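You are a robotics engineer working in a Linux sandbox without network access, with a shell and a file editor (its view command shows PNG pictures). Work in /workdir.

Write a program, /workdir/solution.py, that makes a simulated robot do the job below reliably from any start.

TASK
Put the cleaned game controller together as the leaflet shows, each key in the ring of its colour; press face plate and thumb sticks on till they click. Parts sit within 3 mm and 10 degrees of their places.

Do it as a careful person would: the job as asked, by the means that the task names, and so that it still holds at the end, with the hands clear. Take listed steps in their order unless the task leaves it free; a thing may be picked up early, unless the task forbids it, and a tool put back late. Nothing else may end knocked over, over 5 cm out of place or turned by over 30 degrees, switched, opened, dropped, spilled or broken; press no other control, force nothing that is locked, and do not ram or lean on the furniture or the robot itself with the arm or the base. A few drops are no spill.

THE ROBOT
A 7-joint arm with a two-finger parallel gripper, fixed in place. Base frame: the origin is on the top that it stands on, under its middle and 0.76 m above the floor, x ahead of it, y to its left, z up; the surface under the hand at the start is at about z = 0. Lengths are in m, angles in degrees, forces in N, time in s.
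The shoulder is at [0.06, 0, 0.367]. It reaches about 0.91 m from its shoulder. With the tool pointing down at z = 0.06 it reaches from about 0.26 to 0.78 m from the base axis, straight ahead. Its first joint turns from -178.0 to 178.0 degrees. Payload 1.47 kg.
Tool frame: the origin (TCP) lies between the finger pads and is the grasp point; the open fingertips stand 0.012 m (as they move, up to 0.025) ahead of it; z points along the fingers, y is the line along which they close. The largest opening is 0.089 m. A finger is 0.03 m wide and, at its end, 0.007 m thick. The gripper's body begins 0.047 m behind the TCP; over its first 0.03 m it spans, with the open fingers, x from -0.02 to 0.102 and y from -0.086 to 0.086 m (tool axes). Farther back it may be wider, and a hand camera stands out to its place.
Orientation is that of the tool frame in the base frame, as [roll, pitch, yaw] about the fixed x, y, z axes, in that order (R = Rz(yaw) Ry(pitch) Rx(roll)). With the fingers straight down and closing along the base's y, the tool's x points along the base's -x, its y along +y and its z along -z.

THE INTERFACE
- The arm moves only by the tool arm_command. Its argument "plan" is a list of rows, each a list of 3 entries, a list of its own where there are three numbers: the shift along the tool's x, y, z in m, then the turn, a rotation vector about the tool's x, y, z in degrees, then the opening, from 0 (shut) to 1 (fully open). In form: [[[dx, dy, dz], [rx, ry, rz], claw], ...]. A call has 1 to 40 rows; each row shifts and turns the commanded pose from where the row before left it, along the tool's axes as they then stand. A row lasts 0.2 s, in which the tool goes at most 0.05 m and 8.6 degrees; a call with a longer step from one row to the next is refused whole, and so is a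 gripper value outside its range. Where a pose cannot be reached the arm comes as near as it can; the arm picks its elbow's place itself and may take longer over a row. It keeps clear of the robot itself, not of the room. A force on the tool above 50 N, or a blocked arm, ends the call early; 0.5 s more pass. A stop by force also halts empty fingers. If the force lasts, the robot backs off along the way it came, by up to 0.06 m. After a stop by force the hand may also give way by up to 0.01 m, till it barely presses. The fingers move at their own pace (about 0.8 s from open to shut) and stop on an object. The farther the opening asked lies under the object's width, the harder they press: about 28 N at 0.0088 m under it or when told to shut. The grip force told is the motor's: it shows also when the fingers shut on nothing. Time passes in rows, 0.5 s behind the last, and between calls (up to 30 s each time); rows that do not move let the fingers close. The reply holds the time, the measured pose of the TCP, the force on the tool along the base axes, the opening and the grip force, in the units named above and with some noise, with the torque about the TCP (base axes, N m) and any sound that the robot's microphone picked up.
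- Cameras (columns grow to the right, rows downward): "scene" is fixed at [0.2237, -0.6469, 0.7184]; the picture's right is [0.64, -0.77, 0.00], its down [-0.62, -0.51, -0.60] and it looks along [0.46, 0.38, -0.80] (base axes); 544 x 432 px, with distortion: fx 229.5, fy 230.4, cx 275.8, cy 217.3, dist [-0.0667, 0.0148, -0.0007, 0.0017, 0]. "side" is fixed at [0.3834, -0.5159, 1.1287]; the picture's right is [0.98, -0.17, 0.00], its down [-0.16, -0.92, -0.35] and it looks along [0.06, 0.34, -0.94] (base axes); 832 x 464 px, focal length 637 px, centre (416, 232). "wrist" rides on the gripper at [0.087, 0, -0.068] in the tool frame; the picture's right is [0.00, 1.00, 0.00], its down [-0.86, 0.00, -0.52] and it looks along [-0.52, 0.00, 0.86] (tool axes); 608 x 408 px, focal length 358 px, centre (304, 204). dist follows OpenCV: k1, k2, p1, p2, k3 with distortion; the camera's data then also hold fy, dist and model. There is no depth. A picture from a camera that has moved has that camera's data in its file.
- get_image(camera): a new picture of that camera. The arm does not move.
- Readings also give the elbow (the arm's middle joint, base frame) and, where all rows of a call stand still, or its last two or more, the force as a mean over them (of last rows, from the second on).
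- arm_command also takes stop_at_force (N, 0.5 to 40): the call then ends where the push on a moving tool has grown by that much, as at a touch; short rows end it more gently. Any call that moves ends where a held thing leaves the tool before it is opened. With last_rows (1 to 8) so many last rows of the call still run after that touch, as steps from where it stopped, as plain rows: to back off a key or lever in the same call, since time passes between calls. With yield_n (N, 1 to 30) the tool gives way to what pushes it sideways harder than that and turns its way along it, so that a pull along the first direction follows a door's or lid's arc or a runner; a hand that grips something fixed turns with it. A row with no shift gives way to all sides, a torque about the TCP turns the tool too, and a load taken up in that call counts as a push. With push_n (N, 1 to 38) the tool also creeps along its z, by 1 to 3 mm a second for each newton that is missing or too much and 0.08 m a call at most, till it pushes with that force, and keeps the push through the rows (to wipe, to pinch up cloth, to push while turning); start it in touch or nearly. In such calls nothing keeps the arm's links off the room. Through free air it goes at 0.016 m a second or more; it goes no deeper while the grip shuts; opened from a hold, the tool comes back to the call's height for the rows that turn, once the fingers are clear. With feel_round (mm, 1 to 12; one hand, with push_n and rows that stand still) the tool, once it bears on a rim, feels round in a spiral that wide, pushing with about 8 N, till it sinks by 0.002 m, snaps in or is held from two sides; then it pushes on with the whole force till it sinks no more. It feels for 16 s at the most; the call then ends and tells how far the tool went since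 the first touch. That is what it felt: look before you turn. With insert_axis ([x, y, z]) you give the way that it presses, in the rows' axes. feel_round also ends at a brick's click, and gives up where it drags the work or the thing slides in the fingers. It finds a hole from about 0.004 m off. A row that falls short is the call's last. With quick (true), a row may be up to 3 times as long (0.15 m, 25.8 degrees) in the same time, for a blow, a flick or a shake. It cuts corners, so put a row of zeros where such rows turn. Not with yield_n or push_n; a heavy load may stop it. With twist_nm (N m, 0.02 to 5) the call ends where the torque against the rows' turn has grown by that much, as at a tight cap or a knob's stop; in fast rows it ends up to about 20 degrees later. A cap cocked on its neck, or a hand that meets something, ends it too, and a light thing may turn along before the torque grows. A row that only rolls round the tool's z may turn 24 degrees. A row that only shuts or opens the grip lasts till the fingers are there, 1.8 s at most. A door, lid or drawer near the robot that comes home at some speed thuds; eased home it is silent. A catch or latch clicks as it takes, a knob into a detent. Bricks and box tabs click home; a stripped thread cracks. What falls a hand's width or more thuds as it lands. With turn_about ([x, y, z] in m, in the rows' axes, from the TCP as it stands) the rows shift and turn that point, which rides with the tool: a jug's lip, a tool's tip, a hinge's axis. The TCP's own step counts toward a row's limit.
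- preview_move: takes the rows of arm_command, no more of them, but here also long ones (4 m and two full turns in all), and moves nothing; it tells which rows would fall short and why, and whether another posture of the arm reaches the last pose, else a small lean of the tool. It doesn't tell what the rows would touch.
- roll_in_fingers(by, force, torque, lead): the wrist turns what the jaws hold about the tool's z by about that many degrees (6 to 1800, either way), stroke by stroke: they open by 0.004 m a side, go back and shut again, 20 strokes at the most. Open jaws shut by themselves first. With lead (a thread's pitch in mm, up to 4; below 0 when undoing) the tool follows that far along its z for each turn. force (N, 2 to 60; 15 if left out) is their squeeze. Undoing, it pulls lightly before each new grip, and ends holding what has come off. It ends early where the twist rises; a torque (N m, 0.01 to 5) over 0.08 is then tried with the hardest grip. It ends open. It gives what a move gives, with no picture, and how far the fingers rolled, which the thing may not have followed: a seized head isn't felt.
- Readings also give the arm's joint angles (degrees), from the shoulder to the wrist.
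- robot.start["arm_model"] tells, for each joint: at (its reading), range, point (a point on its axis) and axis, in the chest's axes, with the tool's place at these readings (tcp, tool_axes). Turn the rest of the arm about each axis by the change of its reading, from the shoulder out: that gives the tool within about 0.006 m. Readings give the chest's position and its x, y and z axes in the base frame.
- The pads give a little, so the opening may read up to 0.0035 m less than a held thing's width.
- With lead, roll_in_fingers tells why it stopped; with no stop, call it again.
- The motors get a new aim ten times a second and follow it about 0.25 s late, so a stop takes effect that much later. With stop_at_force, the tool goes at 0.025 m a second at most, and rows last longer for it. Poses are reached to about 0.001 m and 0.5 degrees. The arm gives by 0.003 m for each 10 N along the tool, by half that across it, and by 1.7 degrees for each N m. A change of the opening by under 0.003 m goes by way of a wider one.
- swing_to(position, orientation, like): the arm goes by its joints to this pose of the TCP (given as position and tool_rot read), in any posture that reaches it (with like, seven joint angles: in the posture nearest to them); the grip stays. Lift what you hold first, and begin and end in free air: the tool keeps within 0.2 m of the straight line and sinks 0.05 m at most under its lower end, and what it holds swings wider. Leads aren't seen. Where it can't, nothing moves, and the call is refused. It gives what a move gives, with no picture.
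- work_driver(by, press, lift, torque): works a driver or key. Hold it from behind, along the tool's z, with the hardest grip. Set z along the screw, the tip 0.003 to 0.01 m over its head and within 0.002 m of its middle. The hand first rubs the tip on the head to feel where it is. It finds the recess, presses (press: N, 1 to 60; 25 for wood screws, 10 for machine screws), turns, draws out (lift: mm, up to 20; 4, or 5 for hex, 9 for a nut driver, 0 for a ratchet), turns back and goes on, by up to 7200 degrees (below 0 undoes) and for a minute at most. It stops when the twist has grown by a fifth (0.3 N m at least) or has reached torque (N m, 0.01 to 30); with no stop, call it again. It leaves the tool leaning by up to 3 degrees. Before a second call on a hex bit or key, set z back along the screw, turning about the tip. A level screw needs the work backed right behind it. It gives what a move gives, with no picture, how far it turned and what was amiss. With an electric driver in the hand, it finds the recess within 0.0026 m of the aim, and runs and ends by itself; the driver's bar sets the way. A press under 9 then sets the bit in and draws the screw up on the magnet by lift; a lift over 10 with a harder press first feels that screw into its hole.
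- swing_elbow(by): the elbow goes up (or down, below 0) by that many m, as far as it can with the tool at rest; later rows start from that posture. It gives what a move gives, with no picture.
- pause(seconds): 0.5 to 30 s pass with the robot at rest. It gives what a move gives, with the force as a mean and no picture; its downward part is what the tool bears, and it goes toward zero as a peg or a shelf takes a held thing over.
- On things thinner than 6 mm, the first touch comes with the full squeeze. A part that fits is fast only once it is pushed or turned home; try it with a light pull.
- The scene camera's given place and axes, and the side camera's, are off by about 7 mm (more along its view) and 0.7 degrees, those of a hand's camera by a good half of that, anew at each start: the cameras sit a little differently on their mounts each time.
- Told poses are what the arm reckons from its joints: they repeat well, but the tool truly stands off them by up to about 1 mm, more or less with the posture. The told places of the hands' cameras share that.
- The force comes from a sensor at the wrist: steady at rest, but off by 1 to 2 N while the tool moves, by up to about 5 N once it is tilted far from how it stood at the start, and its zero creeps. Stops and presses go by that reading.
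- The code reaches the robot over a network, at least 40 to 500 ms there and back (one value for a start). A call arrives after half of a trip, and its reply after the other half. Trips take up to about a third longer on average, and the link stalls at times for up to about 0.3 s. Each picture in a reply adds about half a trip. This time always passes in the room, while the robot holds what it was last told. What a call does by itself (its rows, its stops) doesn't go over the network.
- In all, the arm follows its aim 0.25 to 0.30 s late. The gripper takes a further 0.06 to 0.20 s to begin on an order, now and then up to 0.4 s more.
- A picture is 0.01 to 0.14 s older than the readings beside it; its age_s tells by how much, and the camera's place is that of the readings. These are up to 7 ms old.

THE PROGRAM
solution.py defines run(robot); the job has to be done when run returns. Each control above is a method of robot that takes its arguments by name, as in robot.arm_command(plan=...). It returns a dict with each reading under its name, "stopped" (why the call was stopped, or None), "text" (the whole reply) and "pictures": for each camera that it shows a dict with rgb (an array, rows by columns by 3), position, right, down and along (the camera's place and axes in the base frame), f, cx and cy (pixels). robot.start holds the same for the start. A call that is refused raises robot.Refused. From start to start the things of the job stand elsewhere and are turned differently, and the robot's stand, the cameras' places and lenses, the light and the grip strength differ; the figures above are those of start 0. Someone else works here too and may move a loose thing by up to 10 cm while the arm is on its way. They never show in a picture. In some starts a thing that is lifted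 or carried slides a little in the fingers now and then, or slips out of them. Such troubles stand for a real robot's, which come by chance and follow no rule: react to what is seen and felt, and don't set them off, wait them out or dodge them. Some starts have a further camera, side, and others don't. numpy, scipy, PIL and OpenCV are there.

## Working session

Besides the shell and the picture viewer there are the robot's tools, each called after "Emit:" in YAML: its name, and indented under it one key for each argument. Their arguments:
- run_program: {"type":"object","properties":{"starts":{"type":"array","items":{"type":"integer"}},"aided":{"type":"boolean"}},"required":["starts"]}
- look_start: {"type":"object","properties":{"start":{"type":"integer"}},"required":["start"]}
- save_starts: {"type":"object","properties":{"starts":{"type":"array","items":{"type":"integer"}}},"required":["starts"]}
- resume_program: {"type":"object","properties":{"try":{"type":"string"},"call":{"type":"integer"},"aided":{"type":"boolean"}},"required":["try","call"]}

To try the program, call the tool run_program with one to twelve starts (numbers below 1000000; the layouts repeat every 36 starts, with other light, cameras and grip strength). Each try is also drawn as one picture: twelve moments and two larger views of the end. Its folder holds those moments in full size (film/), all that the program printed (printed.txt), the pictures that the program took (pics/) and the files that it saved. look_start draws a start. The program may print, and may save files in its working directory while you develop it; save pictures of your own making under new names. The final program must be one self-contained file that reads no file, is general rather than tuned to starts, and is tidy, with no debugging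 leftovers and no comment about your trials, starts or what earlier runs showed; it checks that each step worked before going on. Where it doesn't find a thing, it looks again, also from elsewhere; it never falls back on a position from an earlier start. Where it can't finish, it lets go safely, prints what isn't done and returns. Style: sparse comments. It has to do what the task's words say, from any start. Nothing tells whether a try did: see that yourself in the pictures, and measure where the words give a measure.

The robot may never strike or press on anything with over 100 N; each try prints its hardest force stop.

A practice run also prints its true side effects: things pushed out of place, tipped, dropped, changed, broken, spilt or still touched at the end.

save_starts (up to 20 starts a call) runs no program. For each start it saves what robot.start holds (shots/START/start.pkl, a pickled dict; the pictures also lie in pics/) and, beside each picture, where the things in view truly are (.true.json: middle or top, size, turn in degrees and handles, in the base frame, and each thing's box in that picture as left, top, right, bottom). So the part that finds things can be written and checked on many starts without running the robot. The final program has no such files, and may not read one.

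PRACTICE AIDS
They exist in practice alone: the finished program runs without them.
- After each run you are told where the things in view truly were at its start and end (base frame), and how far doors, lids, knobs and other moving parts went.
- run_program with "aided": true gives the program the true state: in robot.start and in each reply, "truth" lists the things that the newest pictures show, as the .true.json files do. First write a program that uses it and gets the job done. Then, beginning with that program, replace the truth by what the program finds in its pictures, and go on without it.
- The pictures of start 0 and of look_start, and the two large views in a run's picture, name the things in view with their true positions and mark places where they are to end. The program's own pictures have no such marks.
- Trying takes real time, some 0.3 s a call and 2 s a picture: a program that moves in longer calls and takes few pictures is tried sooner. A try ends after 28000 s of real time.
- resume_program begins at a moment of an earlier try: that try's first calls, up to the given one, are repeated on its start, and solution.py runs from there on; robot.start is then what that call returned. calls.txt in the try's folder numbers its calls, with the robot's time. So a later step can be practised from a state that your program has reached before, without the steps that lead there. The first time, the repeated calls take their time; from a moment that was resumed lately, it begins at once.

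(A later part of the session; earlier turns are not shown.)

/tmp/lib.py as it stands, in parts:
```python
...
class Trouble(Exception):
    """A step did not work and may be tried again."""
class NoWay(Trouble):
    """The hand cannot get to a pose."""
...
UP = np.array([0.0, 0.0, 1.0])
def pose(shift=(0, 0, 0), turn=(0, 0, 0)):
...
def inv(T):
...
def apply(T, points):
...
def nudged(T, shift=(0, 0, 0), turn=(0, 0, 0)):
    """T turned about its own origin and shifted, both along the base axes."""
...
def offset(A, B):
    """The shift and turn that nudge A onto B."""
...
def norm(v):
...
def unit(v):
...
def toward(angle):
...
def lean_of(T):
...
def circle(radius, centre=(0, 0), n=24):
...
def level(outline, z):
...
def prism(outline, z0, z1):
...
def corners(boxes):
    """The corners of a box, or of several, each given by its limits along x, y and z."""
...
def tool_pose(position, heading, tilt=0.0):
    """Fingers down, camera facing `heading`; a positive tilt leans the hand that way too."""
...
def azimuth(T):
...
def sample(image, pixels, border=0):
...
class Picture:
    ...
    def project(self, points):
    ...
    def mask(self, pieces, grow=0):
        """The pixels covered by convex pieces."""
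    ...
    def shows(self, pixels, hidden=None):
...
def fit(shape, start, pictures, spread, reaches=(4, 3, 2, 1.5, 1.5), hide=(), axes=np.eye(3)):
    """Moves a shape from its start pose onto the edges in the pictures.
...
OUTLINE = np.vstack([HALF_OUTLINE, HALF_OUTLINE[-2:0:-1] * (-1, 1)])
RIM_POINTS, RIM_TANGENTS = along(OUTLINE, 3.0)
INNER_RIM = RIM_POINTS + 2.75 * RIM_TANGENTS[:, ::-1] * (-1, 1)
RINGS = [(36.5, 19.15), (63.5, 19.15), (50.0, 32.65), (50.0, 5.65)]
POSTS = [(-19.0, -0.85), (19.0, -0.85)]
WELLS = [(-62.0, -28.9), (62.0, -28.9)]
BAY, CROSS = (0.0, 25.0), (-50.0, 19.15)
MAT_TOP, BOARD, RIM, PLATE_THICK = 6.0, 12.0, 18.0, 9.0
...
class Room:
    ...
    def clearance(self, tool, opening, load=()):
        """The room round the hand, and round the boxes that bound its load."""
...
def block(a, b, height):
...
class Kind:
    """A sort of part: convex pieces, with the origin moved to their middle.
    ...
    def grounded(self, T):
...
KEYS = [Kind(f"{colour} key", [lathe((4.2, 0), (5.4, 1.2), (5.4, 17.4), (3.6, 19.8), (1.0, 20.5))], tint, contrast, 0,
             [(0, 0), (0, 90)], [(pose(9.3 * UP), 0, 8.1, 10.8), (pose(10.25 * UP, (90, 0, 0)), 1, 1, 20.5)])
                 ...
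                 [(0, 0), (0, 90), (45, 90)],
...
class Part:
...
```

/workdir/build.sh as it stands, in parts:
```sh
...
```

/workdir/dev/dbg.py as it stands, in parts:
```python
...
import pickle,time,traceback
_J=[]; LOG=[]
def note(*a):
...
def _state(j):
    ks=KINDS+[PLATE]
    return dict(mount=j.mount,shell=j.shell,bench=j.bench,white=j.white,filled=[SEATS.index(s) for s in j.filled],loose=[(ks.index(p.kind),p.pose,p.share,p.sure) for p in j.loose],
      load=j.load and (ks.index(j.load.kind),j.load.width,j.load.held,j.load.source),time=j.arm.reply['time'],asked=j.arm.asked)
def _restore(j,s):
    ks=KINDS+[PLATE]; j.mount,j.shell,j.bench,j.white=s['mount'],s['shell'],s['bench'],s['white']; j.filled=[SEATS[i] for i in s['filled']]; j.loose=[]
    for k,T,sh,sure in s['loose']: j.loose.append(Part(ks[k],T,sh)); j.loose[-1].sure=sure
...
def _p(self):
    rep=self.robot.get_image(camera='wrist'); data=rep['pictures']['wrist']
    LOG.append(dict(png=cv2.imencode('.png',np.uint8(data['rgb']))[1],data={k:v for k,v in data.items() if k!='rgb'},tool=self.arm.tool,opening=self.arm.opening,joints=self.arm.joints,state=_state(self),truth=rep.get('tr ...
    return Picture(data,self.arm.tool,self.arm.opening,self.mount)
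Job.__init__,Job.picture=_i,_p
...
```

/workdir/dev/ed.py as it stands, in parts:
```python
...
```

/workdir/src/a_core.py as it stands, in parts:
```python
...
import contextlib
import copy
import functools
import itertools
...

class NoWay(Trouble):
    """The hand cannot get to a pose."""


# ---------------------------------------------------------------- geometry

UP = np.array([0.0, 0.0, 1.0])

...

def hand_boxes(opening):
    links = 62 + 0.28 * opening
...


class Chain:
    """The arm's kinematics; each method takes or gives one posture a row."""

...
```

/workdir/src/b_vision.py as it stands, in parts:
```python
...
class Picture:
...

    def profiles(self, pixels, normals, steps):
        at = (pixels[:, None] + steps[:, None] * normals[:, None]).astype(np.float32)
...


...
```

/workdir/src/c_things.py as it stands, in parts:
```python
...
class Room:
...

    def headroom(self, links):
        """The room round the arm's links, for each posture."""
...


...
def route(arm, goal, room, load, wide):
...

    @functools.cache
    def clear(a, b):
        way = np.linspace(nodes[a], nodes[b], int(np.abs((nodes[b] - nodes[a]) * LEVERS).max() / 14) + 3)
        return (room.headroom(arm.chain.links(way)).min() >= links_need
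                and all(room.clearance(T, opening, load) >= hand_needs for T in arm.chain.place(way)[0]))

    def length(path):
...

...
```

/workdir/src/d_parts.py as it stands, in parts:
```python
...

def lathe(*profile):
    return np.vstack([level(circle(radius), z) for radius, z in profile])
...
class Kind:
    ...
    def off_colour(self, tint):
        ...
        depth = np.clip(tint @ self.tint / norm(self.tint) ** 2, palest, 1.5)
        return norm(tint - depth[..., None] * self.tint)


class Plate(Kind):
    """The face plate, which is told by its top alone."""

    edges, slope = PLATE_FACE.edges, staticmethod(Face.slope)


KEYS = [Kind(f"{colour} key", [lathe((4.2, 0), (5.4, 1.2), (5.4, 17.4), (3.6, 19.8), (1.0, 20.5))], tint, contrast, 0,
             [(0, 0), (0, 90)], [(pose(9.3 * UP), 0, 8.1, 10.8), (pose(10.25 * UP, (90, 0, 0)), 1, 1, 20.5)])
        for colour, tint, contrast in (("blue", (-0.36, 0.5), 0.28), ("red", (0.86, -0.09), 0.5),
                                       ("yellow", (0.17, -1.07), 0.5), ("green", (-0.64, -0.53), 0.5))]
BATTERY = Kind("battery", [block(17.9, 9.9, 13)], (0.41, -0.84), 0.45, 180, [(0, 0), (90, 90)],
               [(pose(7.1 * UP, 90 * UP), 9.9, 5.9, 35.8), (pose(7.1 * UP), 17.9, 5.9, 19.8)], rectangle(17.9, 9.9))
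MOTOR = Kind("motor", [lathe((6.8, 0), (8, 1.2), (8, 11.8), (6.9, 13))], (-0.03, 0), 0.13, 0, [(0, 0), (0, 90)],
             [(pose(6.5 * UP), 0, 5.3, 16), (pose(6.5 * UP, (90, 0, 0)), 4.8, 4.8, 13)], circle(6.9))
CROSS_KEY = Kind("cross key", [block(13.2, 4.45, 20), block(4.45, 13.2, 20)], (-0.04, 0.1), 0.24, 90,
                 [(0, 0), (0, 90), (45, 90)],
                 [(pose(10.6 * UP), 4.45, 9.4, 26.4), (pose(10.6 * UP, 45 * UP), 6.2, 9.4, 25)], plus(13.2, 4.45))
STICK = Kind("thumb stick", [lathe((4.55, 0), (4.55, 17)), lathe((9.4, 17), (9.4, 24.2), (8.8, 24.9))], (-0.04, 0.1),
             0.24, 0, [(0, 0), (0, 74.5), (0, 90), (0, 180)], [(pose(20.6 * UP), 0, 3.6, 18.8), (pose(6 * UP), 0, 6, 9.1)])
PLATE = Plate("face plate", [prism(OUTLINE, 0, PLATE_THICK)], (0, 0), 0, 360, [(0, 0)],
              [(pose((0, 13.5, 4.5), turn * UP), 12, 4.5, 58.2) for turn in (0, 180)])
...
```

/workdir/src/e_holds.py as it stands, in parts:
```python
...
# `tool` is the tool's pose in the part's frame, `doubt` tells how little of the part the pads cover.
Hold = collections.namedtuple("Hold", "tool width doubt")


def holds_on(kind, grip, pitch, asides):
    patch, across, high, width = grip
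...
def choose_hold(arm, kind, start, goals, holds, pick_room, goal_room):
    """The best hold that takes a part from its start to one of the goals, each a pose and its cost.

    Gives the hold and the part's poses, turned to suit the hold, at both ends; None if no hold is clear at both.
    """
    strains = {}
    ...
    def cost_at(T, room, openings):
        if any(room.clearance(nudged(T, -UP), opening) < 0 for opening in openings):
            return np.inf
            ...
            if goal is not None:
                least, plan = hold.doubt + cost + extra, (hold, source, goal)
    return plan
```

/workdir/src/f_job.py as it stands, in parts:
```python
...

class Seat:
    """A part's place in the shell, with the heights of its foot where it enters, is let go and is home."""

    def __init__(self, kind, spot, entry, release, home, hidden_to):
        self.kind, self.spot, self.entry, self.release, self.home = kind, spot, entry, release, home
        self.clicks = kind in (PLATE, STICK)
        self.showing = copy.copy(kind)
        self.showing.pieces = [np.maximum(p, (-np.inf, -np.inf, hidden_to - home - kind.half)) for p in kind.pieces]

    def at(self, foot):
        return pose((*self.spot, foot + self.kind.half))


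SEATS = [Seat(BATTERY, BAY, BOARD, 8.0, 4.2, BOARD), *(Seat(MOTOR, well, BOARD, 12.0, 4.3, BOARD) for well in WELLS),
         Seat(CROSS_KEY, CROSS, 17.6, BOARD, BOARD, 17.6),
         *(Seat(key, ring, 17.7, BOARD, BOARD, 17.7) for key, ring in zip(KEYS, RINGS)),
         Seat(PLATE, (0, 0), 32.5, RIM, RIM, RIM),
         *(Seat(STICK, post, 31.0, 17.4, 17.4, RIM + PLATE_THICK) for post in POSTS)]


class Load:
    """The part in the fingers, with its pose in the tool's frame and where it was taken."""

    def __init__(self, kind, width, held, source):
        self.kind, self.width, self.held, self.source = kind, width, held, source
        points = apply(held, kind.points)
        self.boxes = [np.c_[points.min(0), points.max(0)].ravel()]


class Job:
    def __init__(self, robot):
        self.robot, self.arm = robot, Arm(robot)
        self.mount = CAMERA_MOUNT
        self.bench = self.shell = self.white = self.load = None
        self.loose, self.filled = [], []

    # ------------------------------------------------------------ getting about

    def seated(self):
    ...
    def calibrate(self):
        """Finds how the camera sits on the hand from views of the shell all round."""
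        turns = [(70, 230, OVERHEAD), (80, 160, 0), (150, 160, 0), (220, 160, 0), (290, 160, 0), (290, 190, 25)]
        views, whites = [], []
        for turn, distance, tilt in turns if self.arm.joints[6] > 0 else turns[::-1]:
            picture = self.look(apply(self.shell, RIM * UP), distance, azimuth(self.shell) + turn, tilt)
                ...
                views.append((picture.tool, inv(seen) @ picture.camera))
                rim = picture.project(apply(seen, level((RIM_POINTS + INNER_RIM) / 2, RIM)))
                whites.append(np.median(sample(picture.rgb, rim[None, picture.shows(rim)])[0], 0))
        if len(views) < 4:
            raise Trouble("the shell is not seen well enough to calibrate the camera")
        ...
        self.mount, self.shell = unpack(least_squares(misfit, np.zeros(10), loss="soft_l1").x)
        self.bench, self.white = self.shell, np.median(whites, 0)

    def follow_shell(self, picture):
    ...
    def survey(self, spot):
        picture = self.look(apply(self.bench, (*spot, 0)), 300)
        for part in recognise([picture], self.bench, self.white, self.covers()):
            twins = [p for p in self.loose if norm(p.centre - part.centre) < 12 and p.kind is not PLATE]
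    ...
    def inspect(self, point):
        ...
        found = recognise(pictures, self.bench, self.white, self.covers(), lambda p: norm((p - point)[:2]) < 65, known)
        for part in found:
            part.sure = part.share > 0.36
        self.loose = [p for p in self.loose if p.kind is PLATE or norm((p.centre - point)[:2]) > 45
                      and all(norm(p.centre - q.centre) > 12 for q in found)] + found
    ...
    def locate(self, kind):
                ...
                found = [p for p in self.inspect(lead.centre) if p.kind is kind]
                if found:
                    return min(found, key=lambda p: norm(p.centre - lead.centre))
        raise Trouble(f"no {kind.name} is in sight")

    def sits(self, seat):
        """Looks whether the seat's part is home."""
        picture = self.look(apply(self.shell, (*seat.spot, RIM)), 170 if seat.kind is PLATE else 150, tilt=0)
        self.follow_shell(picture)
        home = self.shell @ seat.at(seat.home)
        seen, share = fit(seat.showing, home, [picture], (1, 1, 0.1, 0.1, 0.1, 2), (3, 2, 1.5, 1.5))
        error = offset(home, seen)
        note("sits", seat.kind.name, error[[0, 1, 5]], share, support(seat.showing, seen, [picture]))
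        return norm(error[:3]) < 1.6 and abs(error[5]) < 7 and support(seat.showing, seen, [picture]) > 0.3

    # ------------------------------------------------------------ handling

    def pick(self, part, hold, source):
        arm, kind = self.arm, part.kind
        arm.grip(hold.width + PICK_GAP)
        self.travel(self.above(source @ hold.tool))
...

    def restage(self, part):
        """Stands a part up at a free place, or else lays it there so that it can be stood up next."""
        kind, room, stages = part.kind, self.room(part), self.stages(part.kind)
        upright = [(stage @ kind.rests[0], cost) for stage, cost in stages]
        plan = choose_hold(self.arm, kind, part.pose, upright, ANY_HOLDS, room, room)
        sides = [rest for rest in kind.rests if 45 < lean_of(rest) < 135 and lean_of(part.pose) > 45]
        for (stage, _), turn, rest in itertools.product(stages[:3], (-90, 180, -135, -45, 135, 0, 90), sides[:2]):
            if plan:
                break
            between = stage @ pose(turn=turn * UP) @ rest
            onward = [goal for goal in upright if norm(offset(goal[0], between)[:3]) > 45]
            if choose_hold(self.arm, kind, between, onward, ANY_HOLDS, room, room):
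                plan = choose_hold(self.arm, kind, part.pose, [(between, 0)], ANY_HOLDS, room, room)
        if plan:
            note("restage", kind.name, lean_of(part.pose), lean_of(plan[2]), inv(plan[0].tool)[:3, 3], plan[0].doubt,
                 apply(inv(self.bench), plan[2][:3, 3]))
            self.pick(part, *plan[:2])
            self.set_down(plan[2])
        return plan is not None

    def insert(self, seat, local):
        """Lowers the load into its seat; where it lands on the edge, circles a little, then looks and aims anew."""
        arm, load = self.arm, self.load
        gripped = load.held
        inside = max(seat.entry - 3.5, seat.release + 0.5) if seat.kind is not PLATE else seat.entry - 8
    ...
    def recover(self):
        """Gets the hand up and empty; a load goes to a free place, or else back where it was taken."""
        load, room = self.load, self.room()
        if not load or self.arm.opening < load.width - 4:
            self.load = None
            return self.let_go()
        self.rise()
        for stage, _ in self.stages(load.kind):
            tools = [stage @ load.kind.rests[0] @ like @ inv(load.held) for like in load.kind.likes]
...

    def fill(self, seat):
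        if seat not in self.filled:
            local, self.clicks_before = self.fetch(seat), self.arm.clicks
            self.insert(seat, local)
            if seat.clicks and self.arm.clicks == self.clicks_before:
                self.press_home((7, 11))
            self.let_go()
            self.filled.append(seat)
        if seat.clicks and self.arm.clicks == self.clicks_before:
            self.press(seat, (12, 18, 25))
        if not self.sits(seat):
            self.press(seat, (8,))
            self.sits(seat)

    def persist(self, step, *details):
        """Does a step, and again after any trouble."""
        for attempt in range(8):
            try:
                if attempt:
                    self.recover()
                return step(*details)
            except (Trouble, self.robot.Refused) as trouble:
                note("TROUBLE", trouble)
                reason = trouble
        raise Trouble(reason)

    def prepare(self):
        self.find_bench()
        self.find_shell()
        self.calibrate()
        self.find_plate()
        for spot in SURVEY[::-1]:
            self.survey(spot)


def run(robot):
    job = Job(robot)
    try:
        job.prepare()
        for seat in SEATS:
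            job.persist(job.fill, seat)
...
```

```bash
cd /workdir/dev; cp -r ../src /tmp/src_v2; python - <<'E'
from ed import *
sub(A,"import copy\n","")
# ---- parts
sub(P,'''        return norm(tint - depth[..., None] * self.tint)

''','''        return norm(tint - depth[..., None] * self.tint)

    def righted(self, T, pictures):
        """The pose, turned over if the pictures show that the part is the other way up."""
        return T


class Battery(Kind):
    """The battery, whose top is told from its underside by the print."""

    def righted(self, T, pictures):
        grid = np.dstack(np.meshgrid(np.arange(-15, 15, 0.5), np.arange(-7, 7, 0.5), self.half))
        for side in (T, T @ OVERTURN):
            faces = [sample(p.rgb[..., 0], p.project(apply(side, grid))) + 8 for p in pictures
                     if side[:3, 2] @ unit(p.eye - side[:3, 3]) > 0.6]
            ink = [np.percentile(1 - f / cv2.morphologyEx(f, cv2.MORPH_CLOSE, np.ones((7, 7))), 96) for f in faces]
            if ink:
                return side if max(ink) > 0.17 else side @ OVERTURN
        return T

''')
sub(P,'''def lathe(*profile):''','''OVERTURN = pose(turn=(180, 0, 0))


def lathe(*profile):''')
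sub(P,'''BATTERY = Kind("battery", [block(17.9, 9.9, 13)], (0.41, -0.84), 0.45, 180, [(0, 0), (90, 90)],
               [(pose''','''BATTERY = Battery("battery", [block(17.9, 9.9, 13)], (0.41, -0.84), 0.45, 180, [(0, 0), (90, 90), (0, 90)],
                  [(pose''')
sub(P,'''[prism(OUTLINE, 0, PLATE_THICK)], (0, 0), 0''','''[prism(OUTLINE, 0, PLATE_THICK)], (0, 0.01), 0''')
# ---- holds
sub(H,'''Hold = collections.namedtuple("Hold", "tool width doubt")
''','''Hold = collections.namedtuple("Hold", "tool width doubt")
# `source` and `goal` are the part's poses at both ends of a carry, turned to suit the hold.
Plan = collections.namedtuple("Plan", "hold source goal cost")
''')
sub(H,'''    """The best hold that takes a part from its start to one of the goals, each a pose and its cost.

    Gives the hold and the part's poses, turned to suit the hold, at both ends; None if no hold is clear at both.
    """''','''    """The best plan that takes a part from its start to one of the goals, each a pose and its cost, or None."""''')
sub(H,'''        if any(room.clearance(nudged(T, -UP), opening) < 0 for opening in openings):''','''        if not all(room.admits(nudged(T, -UP), opening) for opening in openings):''')
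sub(H,'''                least, plan = hold.doubt + cost + extra, (hold, source, goal)''','''                least = hold.doubt + cost + extra
                plan = Plan(hold, source, goal, least)''')
sub(C,'''    def headroom(self, links):''','''    def admits(self, tool, opening):
        return apply(tool, hand_corners(opening))[:, 2].min() > -1 and self.clearance(tool, opening) >= 0

    def headroom(self, links):''')
sub(A,'''class Chain:''','''@functools.cache
def hand_corners(opening):
    return corners(hand_boxes(opening))


class Chain:''')
sub(A,'''def hand_boxes(opening):''','''@functools.cache
def hand_boxes(opening):''')
E
cat > t_prof.py <<'E'
from lg import *
import cProfile,pstats
j,p=load('026_start24',14)
j.pick=lambda *a:None; j.set_down=lambda *a:None
for kind,flip,spot in ((STICK,1,(130,0)),(BATTERY,1,(130,0)),(CROSS_KEY,1,(130,0))):
    j.loose=[q for q in j.loose if q.kind is PLATE]
    part=Part(kind,j.bench@pose((*spot,0))@kind.grounded(OVERTURN),1,True); j.loose.append(part)
    room=j.room(part); st=j.stages(kind)
    for rest in kind.rests[1:3]:
        t=time.time()
        plan=choose_hold(j.arm,kind,part.pose,[(st[0][0]@pose(turn=-90*UP)@rest,0)],ANY_HOLDS,room,room)
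        print(kind.name,lean_of(rest),plan and plan.cost,round(time.time()-t,1))
cProfile.run("choose_hold(j.arm,kind,part.pose,[(st[0][0]@pose(turn=-90*UP)@rest,0)],ANY_HOLDS,room,room)",'/tmp/prof')
pstats.Stats('/tmp/prof').sort_stats('cumtime').print_stats(14)
E
sh ../build.sh; python t_prof.py | cut -c1-150
```

```text
Traceback (most recent call last):
  File "/workdir/dev/t_prof.py", line 1, in <module>
    from lg import *
  File "/workdir/dev/lg.py", line 3, in <module>
    from lib import *
  File "/tmp/lib.py", line 990, in <module>
    SEATS = [Seat(BATTERY, BAY, BOARD, 8.0, 4.2, BOARD), *(Seat(MOTOR, well, BOARD, 12.0, 4.3, BOARD) for well in WELLS),
             ~~~~^^^^^^^^^^^^^^^^^^^^^^^^^^^^^^^^^^^^^^
  File "/tmp/lib.py", line 983, in __init__
    self.showing = copy.copy(kind)
                   ^^^^
NameError: name 'copy' is not defined. Did you forget to import 'copy'?
```

```bash
cd /workdir/dev; python - <<'E'
from ed import *
cut(J,'class Seat:','class Load:','''class Seat:
    """A part's place in the shell, with the heights of its foot where it enters, is let go and is home."""

    def __init__(self, kind, spot, entry, release, home, hidden_to):
        self.kind, self.spot, self.entry, self.release, self.home = kind, spot, entry, release, home
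        self.clicks, self.slope = kind in (PLATE, STICK), kind.slope
        self.sunk = hidden_to - home - kind.half

    def at(self, foot):
        return pose((*self.spot, foot + self.kind.half))

    def edges(self, T, picture):
        """The part's edges that stand clear of the seat."""
        points, normals = self.kind.edges(T, picture)
        showing = apply(inv(T), points)[:, 2] > self.sunk + 2
        return points[showing], normals[showing]

    def is_filled(self, shell, picture, white):
        home = shell @ self.at(self.home)
        seen = fit(self, home, [picture], (1, 1, 0.1, 0.1, 0.1, 2), (3, 2, 1.5, 1.5))[0]
        error = offset(home, seen)
        showing = picture.mask([apply(seen, np.maximum(p, (-np.inf, -np.inf, self.sunk))) for p in self.kind.pieces])
        off_colour = self.kind.off_colour(tint_of(np.median(picture.rgb[showing], 0), white)) if showing.any() else 1
        note("sits", self.kind.name, error[[0, 1, 5]], support(self, seen, [picture]), off_colour)
        return norm(error[:3]) < 1.7 and abs(error[5]) < 7 and support(self, seen, [picture]) > 0.36 and off_colour < 0.25


def seats_for(ring_tints):
    """The seats in the leaflet's order, each key in the ring of its colour."""
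    keys = min(itertools.permutations(KEYS), key=lambda keys: sum(map(Kind.off_colour, keys, ring_tints)))
    return [Seat(BATTERY, BAY, BOARD, 8.0, 4.2, BOARD), *(Seat(MOTOR, well, BOARD, 12.0, 4.3, BOARD) for well in WELLS),
            Seat(CROSS_KEY, CROSS, 17.6, BOARD, BOARD, 17.6),
            *(Seat(key, ring, 17.7, BOARD, BOARD, 17.7) for key, ring in zip(keys, RINGS)),
            Seat(PLATE, (0, 0), 32.5, RIM, RIM, RIM),
            *(Seat(STICK, post, 31.0, 17.4, 17.4, RIM + PLATE_THICK) for post in POSTS)]


''')
sub(J,'''        self.loose, self.filled = [], []
''','''        self.seats, self.filled, self.done, self.loose = [], [], [], []
        self.clicks_before = self.searches = 0
''')
sub(J,'''        views, whites = [], []
''','''        views, colours = [], []
        loops = [(RIM_POINTS + INNER_RIM) / 2] + [circle(6.7, ring) for ring in RINGS]
''')
sub(J,'''                rim = picture.project(apply(seen, level((RIM_POINTS + INNER_RIM) / 2, RIM)))
                whites.append(np.median(sample(picture.rgb, rim[None, picture.shows(rim)])[0], 0))
''','''                colours.append([picture.colours(apply(seen, level(loop, RIM))) for loop in loops])
''')
sub(J,'''        self.bench, self.white = self.shell, np.median(whites, 0)
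''','''        self.white, *rings = (np.median(np.vstack(samples), 0) for samples in zip(*colours))
        self.bench, self.seats = self.shell, seats_for(tint_of(np.array(rings), self.white))
        note("rings", [s.kind.off_colour(t) * 100 for s, t in zip(self.seats[4:], tint_of(np.array(rings), self.white))])
''')
sub(J,'"""Finds how the camera sits on the hand from views of the shell all round."""','"""Finds how the camera sits on the hand, and the rings\' colours, from views of the shell all round."""')
sub(B,'''    def profiles(self''','''    def colours(self, points):
        """The colours at those of the points that show."""
        pixels = self.project(points)
        return sample(self.rgb, pixels[None])[0, self.shows(pixels)]

    def profiles(self''')
sub(J,'''        picture = self.look(apply(self.bench, (*spot, 0)), 300)
''','''        """Notes the parts round a spot; each failed search shifts and turns the view."""
        aside = 35 * toward(137 * self.searches) * bool(self.searches)
        heading = azimuth(self.bench) + 180 + 100 * self.searches if self.searches else None
        picture = self.look(apply(self.bench, (*spot, 0)) + aside, 300, heading)
''')
sub(J,'''            part.sure = part.share > 0.36
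''','''            part.sure = part.share > (0.29 if self.searches else 0.36)
''')
sub(J,'''        for part in found:
            part.sure''','''        found = [Part(p.kind, p.kind.righted(p.pose, pictures), p.share) for p in found]
        for part in found:
            part.sure''')
sub(J,'''                if found:
                    return min(found, key=lambda p: norm(p.centre - lead.centre))
        raise''','''                if found:
                    self.searches = 0
                    return min(found, key=lambda p: norm(p.centre - lead.centre))
        self.searches += 1
        raise''')
cut(J,'    def sits(self','    # ------------------------------------------------------------ handling','''    def sits(self, seat):
        """Looks, from up to three sides, whether the seat's part is home."""
        pictures = []
        for _ in range(3):
            pictures.append(self.look(apply(self.shell, (*seat.spot, RIM)), 170 if seat.kind is PLATE else 150,
                                      tilt=0, unlike=pictures))
            self.follow_shell(pictures[-1])
            if seat.is_filled(self.shell, pictures[-1], self.white):
                return True
        return False

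''')
cut(J,'    def restage(self','    def insert(self','''    def restage(self, part):
        """Stands a part up at a free place, or else lays it there so that it can be stood up next."""
        kind, room, stages = part.kind, self.room(part), self.stages(part.kind)
        upright = [(stage @ kind.rests[0], cost) for stage, cost in stages]
        plan = choose_hold(self.arm, kind, part.pose, upright, ANY_HOLDS, room, room)
        least = plan.cost if plan else np.inf
        sides = [rest for rest in kind.rests if 45 < lean_of(rest) < 135 and lean_of(part.pose) > 45]
        for tries, (turn, (stage, cost)) in enumerate(itertools.product((-90, 180, -135, -45, 135, 0, 90), stages[:3])):
            if not sides or least < 120 + 20 * tries:
                break
            between = stage @ pose(turn=turn * UP) @ sides[0]
            onward = [goal for goal in upright if norm(offset(goal[0], between)[:3]) > 45]
            second = choose_hold(self.arm, kind, between, onward, ANY_HOLDS, room, room)
            first = second and choose_hold(self.arm, kind, part.pose, [(between, cost)], ANY_HOLDS, room, room)
            if first and first.cost + second.cost < least:
                least, plan = first.cost + second.cost, first
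        if plan:
            note("restage", kind.name, lean_of(part.pose), lean_of(plan.goal), inv(plan.hold.tool)[:3, 3], plan.hold.doubt,
                 apply(inv(self.bench), plan.goal[:3, 3]), plan.cost, least)
            self.pick(part, plan)
            self.set_down(plan.goal)
        return plan is not None

''')
sub(J,'''    def pick(self, part, hold, source):
        arm, kind = self.arm, part.kind
''','''    def pick(self, part, plan):
        arm, kind, hold, source = self.arm, part.kind, plan.hold, plan.source
''')
sub(J,'''                self.pick(part, *plan[:2])
                return inv(self.shell) @ plan[2]''','''                self.pick(part, plan)
                return inv(self.shell) @ plan.goal''')
cut(J,'    def fill(self',None,'''    def fill(self, seat):
        def silent():
            return seat.clicks and seat not in self.done and self.arm.clicks == self.clicks_before

        if seat not in self.filled:
            local, self.clicks_before = self.fetch(seat), self.arm.clicks
            self.insert(seat, local)
            if silent():
                self.press_home((7, 11))
            self.let_go()
            self.filled.append(seat)
        if silent():
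            self.press(seat, (12, 18, 25))
        if not self.sits(seat):
            self.press(seat, (18 if seat.clicks else 8,))
            if not self.sits(seat):
                self.filled.remove(seat)
                self.done = [other for other in self.done if other is not seat]
                raise Trouble(f"the {seat.kind.name} is not in its place")
        if silent():
            print(f"The {seat.kind.name} looks home, but no click was heard.")
        self.done.append(seat)

    def review(self, seats):
        """Looks over the seats again and sees to any that is in doubt."""
        picture = self.look(apply(self.shell, RIM * UP), 210, tilt=10)
        self.follow_shell(picture)
        for seat in [seat for seat in seats if not seat.is_filled(self.shell, picture, self.white)]:
            self.persist(self.fill, seat)

    def persist(self, step, *details):
        """Does a step, and again after any trouble."""
        for attempt in range(8):
            try:
                if attempt:
                    self.recover()
                return step(*details)
            except (Trouble, self.robot.Refused) as trouble:
                note("TROUBLE", trouble)
                reason = trouble
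        raise GivenUp(reason)

    def prepare(self):
        self.find_bench()
        self.find_shell()
        self.calibrate()
        self.find_plate()
        for spot in SURVEY[::-1]:
            self.survey(spot)

    def assemble(self):
        self.persist(self.prepare)
        for stage in (self.seats[:-3], self.seats[-3:]):
            for seat in stage:
                self.persist(self.fill, seat)
            self.persist(self.review, stage)
        self.persist(self.look, apply(self.shell, RIM * UP), 320)

    def give_up(self, reason):
        with contextlib.suppress(Trouble, self.robot.Refused):
            self.recover()
        with contextlib.suppress(Trouble, self.robot.Refused):
            self.let_go()
        missing = [seat.kind.name for seat in self.seats if seat not in self.done]
        print(f"Stopped: {reason}. Not in place: {', '.join(missing) or 'nothing' if self.seats else 'all parts'}.")


def run(robot):
    job = Job(robot)
    try:
        job.assemble()
    except GivenUp as reason:
        job.give_up(reason)
''')
sub(A,'''class NoWay(Trouble):
    """The hand cannot get to a pose."""
''','''class NoWay(Trouble):
    """The hand cannot get to a pose."""


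class GivenUp(Exception):
    """A step has failed too often."""
''')
sub(J,'''        load, room = self.load, self.room()
        if not load or self.arm.opening < load.width - 4:
            self.load = None
            return self.let_go()
        self.rise()
''','''        load = self.load
        if not load or self.arm.opening < load.width - 4:
            self.load = None
            return self.let_go()
        self.rise()
        room = self.room()
''')
sub(D,"filled=[SEATS.index(s) for s in j.filled]","filled=[j.seats.index(s) for s in j.filled]")
sub(D,"j.filled=[SEATS[i] for i in s['filled']];","j.seats=SEATS; j.filled=[SEATS[i] for i in s['filled']]; j.done=list(j.filled);")
sub(D,"_J=[]; LOG=[]","_J=[]; LOG=[]; SEATS=seats_for([k.tint for k in KEYS])")
E
sh ../build.sh; python t_prof.py | cut -c1-150
```

```text
thumb stick 74.5 None 0.0
thumb stick 89.99999999999999 None 33.3
battery 89.99999999999999 19.71184362128618 2.4
battery 89.99999999999999 14.336387312090809 1.6
cross key 89.99999999999999 16.164553965657127 5.4
cross key 89.99999999999999 14.811777394571438 5.7
Thu Dec 24 00:12:31 2026    /tmp/prof

         2111383 function calls (2069383 primitive calls) in 6.354 seconds

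   Ordered by: cumulative time
   List reduced from 180 to 14 due to restriction <14>

   ncalls  tottime  percall  cumtime  percall filename:lineno(function)
        1    0.000    0.000    6.354    6.354 {built-in method builtins.exec}
        1    0.001    0.001    6.354    6.354 <string>:1(<module>)
        1    0.007    0.007    6.353    6.353 /tmp/lib.py:932(choose_hold)
     2899    0.038    0.000    6.202    0.002 /tmp/lib.py:948(best_end)
     7846    0.052    0.000    6.164    0.001 /tmp/lib.py:939(cost_at)
     9610    3.169    0.000    5.336    0.001 /tmp/lib.py:577(clearance)
     8407    0.006    0.000    4.078    0.000 {built-in method builtins.all}
    17218    0.020    0.000    4.076    0.000 /tmp/lib.py:940(<genexpr>)
     9372    0.024    0.000    3.884    0.000 /tmp/lib.py:589(admits)
145589/103589    0.030    0.000    1.643    0.000 {built-in method builtins.min}
     4200    0.010    0.000    1.621    0.000 /tmp/lib.py:945(<genexpr>)
   392966    1.057    0.000    1.057    0.000 {method 'reduce' of 'numpy.ufunc' objects}
     9610    0.181    0.000    0.764    0.000 /tmp/lib.py:558(ground_at)
   154321    0.069    0.000    0.573    0.000 {method 'max' of 'numpy.ndarray' objects}
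```

```bash
cd /workdir/dev; cat > t_prof.py <<'E'
from lg import *
j,p=load('026_start24',14)
kind=STICK
j.loose=[q for q in j.loose if q.kind is PLATE]
part=Part(kind,j.bench@pose((130,0,0))@kind.grounded(OVERTURN),1,True); j.loose.append(part)
room=j.room(part); st=j.stages(kind)
goal=st[0][0]@pose(turn=-90*UP)@kind.rests[2]
for pitch in range(-180,180,5):
    grip=kind.grips[1]; turn=grip[0]@tool_pose((0,0,0),0,pitch)
    S=[part.pose@l for l in kind.likes if workable(part.pose@l@turn)]; G=[goal@l for l in kind.likes if workable(goal@l@turn)]
    if S and G:
        hs=list(holds_on(kind,grip,pitch,ANY_HOLDS[1]))
        c=np.array([(max(min(room.clearance(nudged(T@h.tool,-UP),o) for o in (h.width,h.width+10)) for T in S[::4]),max(min(room.clearance(nudged(T@h.tool,-UP),o) for o in (h.width,h.width+5)) for T in G)) for h in hs])
        k=c.min(1).argmax(); print(pitch,len(S),len(G),len(hs),c.max(0),c[k],inv(hs[k].tool)[:3,3])
E
python t_prof.py
```

```text
-125 24 3 64 [17.6 -3.1] [ 9.  -3.1] [-9.8  0.  28.8]
-120 24 3 58 [17.1 -3.3] [ 9.3 -3.3] [-11.6   0.   27.3]
-115 24 3 59 [16.  -2.3] [10.4 -2.3] [-13.3   0.   26.8]
145 24 3 122 [18.  -9.1] [-0.3 -9.1] [-8.3  0.  27.4]
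150 24 3 136 [ 17.2 -30.1] [ -0.1 -30.1] [-10.3   0.   26.7]
155 24 3 150 [ 18.6 -39.7] [  1.1 -39.7] [-10.8   0.   25.9]
```

```bash
cd /workdir/dev; python - <<'E'
from ed import *
sub(P,"[(0, 0), (0, 74.5), (0, 90), (0, 180)]","[(0, 0), (0, 90), (0, 74.5), (0, 180)]")
E
sh ../build.sh
cat > t_prof.py <<'E'
from lg import *
for run in ('026_start24','026_start14'):
  j,p=load(run,14)
  j.pick=lambda *a:None; j.set_down=lambda *a:None
  for kind,T in ((STICK,STICK.rests[3]),(STICK,STICK.rests[2]),(BATTERY,BATTERY.grounded(OVERTURN)),(KEYS[0],KEYS[0].rests[1])):
    j.loose=[q for q in j.loose if q.kind is PLATE]
    part=Part(kind,j.bench@pose((100,-30,0))@pose((30,0,0),(0,0,40))@T,1,True); j.loose.append(part)
    t=time.time(); print(j.restage(part),round(time.time()-t))
E
python t_prof.py
```

```text
restage thumb stick 180.0 89.99999999999999 [-6.8  0.  29.4] 22.677149620626544 [ 30.  -94.    9.4] 29.867736546094175 47.80754300676868
True 93
restage thumb stick 74.5 0.0 [-3.2  0.  26.5] 13.26063613860839 [ 0.  85.  12.4] 15.693305540116407 15.693305540116407
True 3
restage battery 180.0 89.99999999999999 [-13.    0.   31.2] 25.92201292103378 [  0.  -68.    9.9] 30.681664565786374 48.120332924827494
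True 4
restage blue key 89.99999999999999 89.99999999999999 [-14.1   0.   21.4] 25.722666350103637 [  0.  -68.    5.4] 32.784046292311366 55.852894936222555
True 30
restage thumb stick 179.99999914622634 89.99999999999999 [-3.8  0.  27.4] 16.68628977237593 [ 80.  -94.    9.4] 22.319801868705344 40.38029860282448
True 46
restage thumb stick 74.5 8.537736462515939e-07 [-3.2  0.  26.5] 13.26063613860839 [ 0.  85.  12.4] 16.123547654650416 16.123547654650416
True 2
restage battery 179.99999914622634 89.99999999999999 [-13.    0.   31.2] 25.92201292103378 [ 80.  -94.    9.9] 34.715804663734616 52.2728090101296
True 11
restage blue key 89.99999999999999 89.99999999999999 [ 6.9  0.  24.8] 26.970277507975428 [ 0.  85.   5.4] 33.21229215122203 58.628007267198804
True 32
```

```bash
cd /workdir/dev; python - <<'E'
from ed import *
sub(D,"data=rep['pictures']['wrist']\n","data=rep['pictures']['wrist']\n    if not LOG or rep.get('heard'): note('image reply',list(rep),rep.get('heard'))\n")
E
sh ../build.sh
```

```text
(no output)
```

Emit:
run_program:
  starts: [10,12,19,22,23,26]

```text
start 10: the program ran to its end; ended at 5 s after 3 calls; force stops 0; side effects: none; picture: runs/028_start10/film.png
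truly, at the start (base frame, m): 
truly, at the end (base frame, m): 
in find_shell
    picture = self.look(apply(self.bench, (*spot, 0)), 280, tilt=20)
  File "solution.py", line 1117, in look
    return self.picture()
           ~~~~~~~~~~~~^^
  File "solution.py", line 1514, in _p
    if not LOG or rep.get('heard'): note('image reply',list(rep),rep.get('heard'))
                                    ~~~~^^^^^^^^^^^^^^^^^^^^^^^^^^^^^^^^^^^^^^^^^^
  File "solution.py", line 1500, in note
    line_=' '.join(map(f,a)); open('notes.txt','a').write('%4.0f p%d %s\n'%(_J[0].arm.reply['time'],len(LOG)-1,line_))
  File "solution.py", line 1499, in <lambda>
    f=lambda x: np.array2string(np.asarray(x,float),precision=1,suppress_small=True,floatmode='fixed').replace('  ',' ') if isinstance(x,(np.ndarray,list)) else '%.2f'%x if isinstance(x,float) else str(x)
                                ~~~~~~~~~~^^^^^^^^^
ValueError: could not convert string to float: 'stopped'

filled 0 clicks 0 cpu 1

start 12: the program ran to its end; ended at 7 s after 4 calls; force stops 0; side effects: none; picture: runs/028_start12/film.png
truly, at the start (base frame, m): rumble motor middle [0.396, -0.307, 0.007], turned 85.0 degrees; rumble motor middle [0.211, -0.204, 0.007], turned 77.0 degrees; orange battery middle [0.259, -0.263, 0.007], turned -38.0 degrees; yellow push key middle [0.481, -0.274, 0.01], turned 125.0 degrees; red push key middle [0.273, -0.182, 0.01], turned 85.0 degrees; green push key middle [0.556, -0.078, 0.016], turned 73.0 degrees; blue push key middle [0.425, -0.256, 0.006], turned -48.0 degrees; cross key middle [0.533, -0.182, 0.016], turned -169.0 degrees; face plate middle [0.212, 0.164, 0.011], turned -132.0 degrees; thumb stick middle [0.497, -0.146, 0.018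], turned -59.0 degrees; thumb stick middle [0.526, -0.297, 0.012], turned 62.0 degrees; right bench drawer middle [0.451, -0.383, -0.127], slid to 0.0 (shut 0.0, open 0.31)
truly, at the end (base frame, m): 
truly, parts that move: right bench drawer slides from 0 (shut) to 310 (open) mm: 0 at the start, 0 to 0 on the way, 0 at the end
in find_shell
    picture = self.look(apply(self.bench, (*spot, 0)), 280, tilt=20)
  File "solution.py", line 1117, in look
    return self.picture()
           ~~~~~~~~~~~~^^
  File "solution.py", line 1514, in _p
    if not LOG or rep.get('heard'): note('image reply',list(rep),rep.get('heard'))
                                    ~~~~^^^^^^^^^^^^^^^^^^^^^^^^^^^^^^^^^^^^^^^^^^
  File "solution.py", line 1500, in note
    line_=' '.join(map(f,a)); open('notes.txt','a').write('%4.0f p%d %s\n'%(_J[0].arm.reply['time'],len(LOG)-1,line_))
  File "solution.py", line 1499, in <lambda>
    f=lambda x: np.array2string(np.asarray(x,float),precision=1,suppress_small=True,floatmode='fixed').replace('  ',' ') if isinstance(x,(np.ndarray,list)) else '%.2f'%x if isinstance(x,float) else str(x)
                                ~~~~~~~~~~^^^^^^^^^
ValueError: could not convert string to float: 'stopped'

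filled 0 clicks 0 cpu 1

start 19: the program ran to its end; ended at 7 s after 5 calls; force stops 0; side effects: none; picture: runs/028_start19/film.png
truly, at the start (base frame, m): rumble motor middle [0.57, -0.139, 0.013], turned -24.0 degrees; rumble motor middle [0.643, -0.158, 0.013], turned 120.0 degrees; orange battery middle [0.481, -0.299, 0.011], turned 97.0 degrees; yellow push key middle [0.503, -0.197, 0.016], turned -131.0 degrees; red push key middle [0.335, -0.245, 0.01], turned -136.0 degrees; green push key middle [0.393, -0.342, 0.01], turned -112.0 degrees; blue push key middle [0.355, 0.1, 0.016], turned 3.0 degrees; cross key middle [0.556, -0.201, 0.016], turned -11.0 degrees; face plate middle [0.256, 0.082, 0.011], turned -45.0 degrees; thumb stick middle [0.527, -0.095, 0.018], turned -45.0 degrees; thumb stick middle [0.612, -0.117, 0.018], turned -40.0 degrees; measuring jug middle [0.552, 0.127, 0.073], turned -35.0 degrees; controller shell middle [0.384, -0.047, 0.022], turned -45.0 degrees; blue work mat middle [0.389, -0.042, 0.008], turned -45.0 degrees; kitchen scale middle [0.732, -0.046, 0.009], turned -45.0 degrees; kitchen scale tare button middle [0.71, -0.146, 0.019], slid to -0.0 (shut 0.0, open 0.002)
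truly, at the end (base frame, m): 
truly, parts that move: kitchen scale tare button slides from 0 (shut) to 2 (open) mm: -0 at the start, -0 to -0 on the way, -0 at the end
in find_shell
    picture = self.look(apply(self.bench, (*spot, 0)), 280, tilt=20)
  File "solution.py", line 1117, in look
    return self.picture()
           ~~~~~~~~~~~~^^
  File "solution.py", line 1514, in _p
    if not LOG or rep.get('heard'): note('image reply',list(rep),rep.get('heard'))
                                    ~~~~^^^^^^^^^^^^^^^^^^^^^^^^^^^^^^^^^^^^^^^^^^
  File "solution.py", line 1500, in note
    line_=' '.join(map(f,a)); open('notes.txt','a').write('%4.0f p%d %s\n'%(_J[0].arm.reply['time'],len(LOG)-1,line_))
  File "solution.py", line 1499, in <lambda>
    f=lambda x: np.array2string(np.asarray(x,float),precision=1,suppress_small=True,floatmode='fixed').replace('  ',' ') if isinstance(x,(np.ndarray,list)) else '%.2f'%x if isinstance(x,float) else str(x)
                                ~~~~~~~~~~^^^^^^^^^
ValueError: could not convert string to float: 'stopped'

filled 0 clicks 0 cpu 1

start 22: the program ran to its end; ended at 6 s after 5 calls; force stops 0; side effects: none; picture: runs/028_start22/film.png
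truly, at the start (base frame, m): 
truly, at the end (base frame, m): 
in find_shell
    picture = self.look(apply(self.bench, (*spot, 0)), 280, tilt=20)
  File "solution.py", line 1117, in look
    return self.picture()
           ~~~~~~~~~~~~^^
  File "solution.py", line 1514, in _p
    if not LOG or rep.get('heard'): note('image reply',list(rep),rep.get('heard'))
                                    ~~~~^^^^^^^^^^^^^^^^^^^^^^^^^^^^^^^^^^^^^^^^^^
  File "solution.py", line 1500, in note
    line_=' '.join(map(f,a)); open('notes.txt','a').write('%4.0f p%d %s\n'%(_J[0].arm.reply['time'],len(LOG)-1,line_))
  File "solution.py", line 1499, in <lambda>
    f=lambda x: np.array2string(np.asarray(x,float),precision=1,suppress_small=True,floatmode='fixed').replace('  ',' ') if isinstance(x,(np.ndarray,list)) else '%.2f'%x if isinstance(x,float) else str(x)
                                ~~~~~~~~~~^^^^^^^^^
ValueError: could not convert string to float: 'stopped'

filled 0 clicks 0 cpu 1

start 23: the program ran to its end; ended at 6 s after 4 calls; force stops 0; side effects: none; picture: runs/028_start23/film.png
truly, at the start (base frame, m): 
truly, at the end (base frame, m): 
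in find_shell
    picture = self.look(apply(self.bench, (*spot, 0)), 280, tilt=20)
  File "solution.py", line 1117, in look
    return self.picture()
           ~~~~~~~~~~~~^^
  File "solution.py", line 1514, in _p
    if not LOG or rep.get('heard'): note('image reply',list(rep),rep.get('heard'))
                                    ~~~~^^^^^^^^^^^^^^^^^^^^^^^^^^^^^^^^^^^^^^^^^^
  File "solution.py", line 1500, in note
    line_=' '.join(map(f,a)); open('notes.txt','a').write('%4.0f p%d %s\n'%(_J[0].arm.reply['time'],len(LOG)-1,line_))
  File "solution.py", line 1499, in <lambda>
    f=lambda x: np.array2string(np.asarray(x,float),precision=1,suppress_small=True,floatmode='fixed').replace('  ',' ') if isinstance(x,(np.ndarray,list)) else '%.2f'%x if isinstance(x,float) else str(x)
                                ~~~~~~~~~~^^^^^^^^^
ValueError: could not convert string to float: 'stopped'

filled 0 clicks 0 cpu 1

start 26: the program ran to its end; ended at 4 s after 3 calls; force stops 0; side effects: none; picture: runs/028_start26/film.png
truly, at the start (base frame, m): rumble motor middle [0.607, -0.253, 0.013], turned 62.0 degrees; rumble motor middle [0.627, -0.228, 0.013], turned 116.0 degrees; orange battery middle [0.661, -0.244, 0.013], turned 45.0 degrees; yellow push key middle [0.704, -0.218, 0.016], turned 56.0 degrees; red push key middle [0.413, -0.337, 0.01], turned 17.0 degrees; green push key middle [0.434, -0.28, 0.01], turned 99.0 degrees; blue push key middle [0.525, -0.391, 0.01], turned -61.0 degrees; cross key middle [0.641, -0.33, 0.013], turned 105.0 degrees; face plate middle [0.362, 0.047, 0.011], turned -45.0 degrees; thumb stick middle [0.738, -0.17, 0.018], turned 41.0 degrees; thumb stick middle [0.668, -0.166, 0.018], turned -45.0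 degrees; controller shell middle [0.491, -0.082, 0.022], turned -45.0 degrees; blue work mat middle [0.495, -0.078, 0.008], turned -45.0 degrees
truly, at the end (base frame, m): 
in find_shell
    picture = self.look(apply(self.bench, (*spot, 0)), 280, tilt=20)
  File "solution.py", line 1117, in look
    return self.picture()
           ~~~~~~~~~~~~^^
  File "solution.py", line 1514, in _p
    if not LOG or rep.get('heard'): note('image reply',list(rep),rep.get('heard'))
                                    ~~~~^^^^^^^^^^^^^^^^^^^^^^^^^^^^^^^^^^^^^^^^^^
  File "solution.py", line 1500, in note
    line_=' '.join(map(f,a)); open('notes.txt','a').write('%4.0f p%d %s\n'%(_J[0].arm.reply['time'],len(LOG)-1,line_))
  File "solution.py", line 1499, in <lambda>
    f=lambda x: np.array2string(np.asarray(x,float),precision=1,suppress_small=True,floatmode='fixed').replace('  ',' ') if isinstance(x,(np.ndarray,list)) else '%.2f'%x if isinstance(x,float) else str(x)
                                ~~~~~~~~~~^^^^^^^^^
ValueError: could not convert string to float: 'stopped'

filled 0 clicks 0 cpu 1
```

```bash
cd /workdir/dev; rm -rf ../runs/028_*; python - <<'E'
from ed import *
sub(D,"list(rep),rep.get('heard')","','.join(rep),rep.get('heard')")
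E
sh ../build.sh
```

```text
(no output)
```

Emit:
run_program:
  starts: [10]

```text
start 10: the program ran to its end; ended at 1415 s after 636 calls; force stops 0; side effects: none; picture: runs/029_start10/film.png
truly, at the start (base frame, m): 
truly, at the end (base frame, m): rumble motor middle [0.505, -0.149, 0.027], turned 170.0 degrees; rumble motor middle [0.419, -0.059, 0.031], turned 42.0 degrees; orange battery middle [0.5, -0.067, 0.021], turned -46.0 degrees; yellow push key middle [0.541, -0.097, 0.03], turned 129.0 degrees; red push key middle [0.541, -0.117, 0.032], turned 161.0 degrees; green push key middle [0.522, -0.116, 0.034], turned -19.0 degrees; blue push key middle [0.523, -0.097, 0.033], turned -96.0 degrees; cross key middle [0.463, -0.035, 0.035], turned 134.0 degrees; face plate middle [0.483, -0.084, 0.037], turned -47.0 degrees; thumb stick middle [0.497, -0.098, 0.044], turned 31.0 degrees; thumb stick middle [0.471, -0.07, 0.046], turned -41.0 degrees; controller leaflet middle [0.884, -0.389, 0.133], turned -45.0 degrees
truly, parts that move: kitchen scale tare button slides from 0 (shut) to 2 (open) mm: -0 at the start, -0 to -0 on the way, -0 at the end; left bench drawer slides from 0 (shut) to 310 (open) mm: 0 at the start, 0 to 0 on the way, 0 at the end
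TROUBLE the fingers missed the battery
TROUBLE the yellow key has slid in the fingers
TROUBLE the green key has slid in the fingers
TROUBLE the thumb stick has slid in the fingers
TROUBLE the thumb stick is not in its place
TROUBLE no thumb stick is in sight
TROUBLE no thumb stick is in sight
TROUBLE no thumb stick is in sight
TROUBLE no thumb stick is in sight
TROUBLE no thumb stick is in sight
TROUBLE no thumb stick is in sight
TROUBLE no thumb stick is in sight
Stopped: no thumb stick is in sight. Not in place: thumb stick.
filled 10 clicks 3 cpu 403
```

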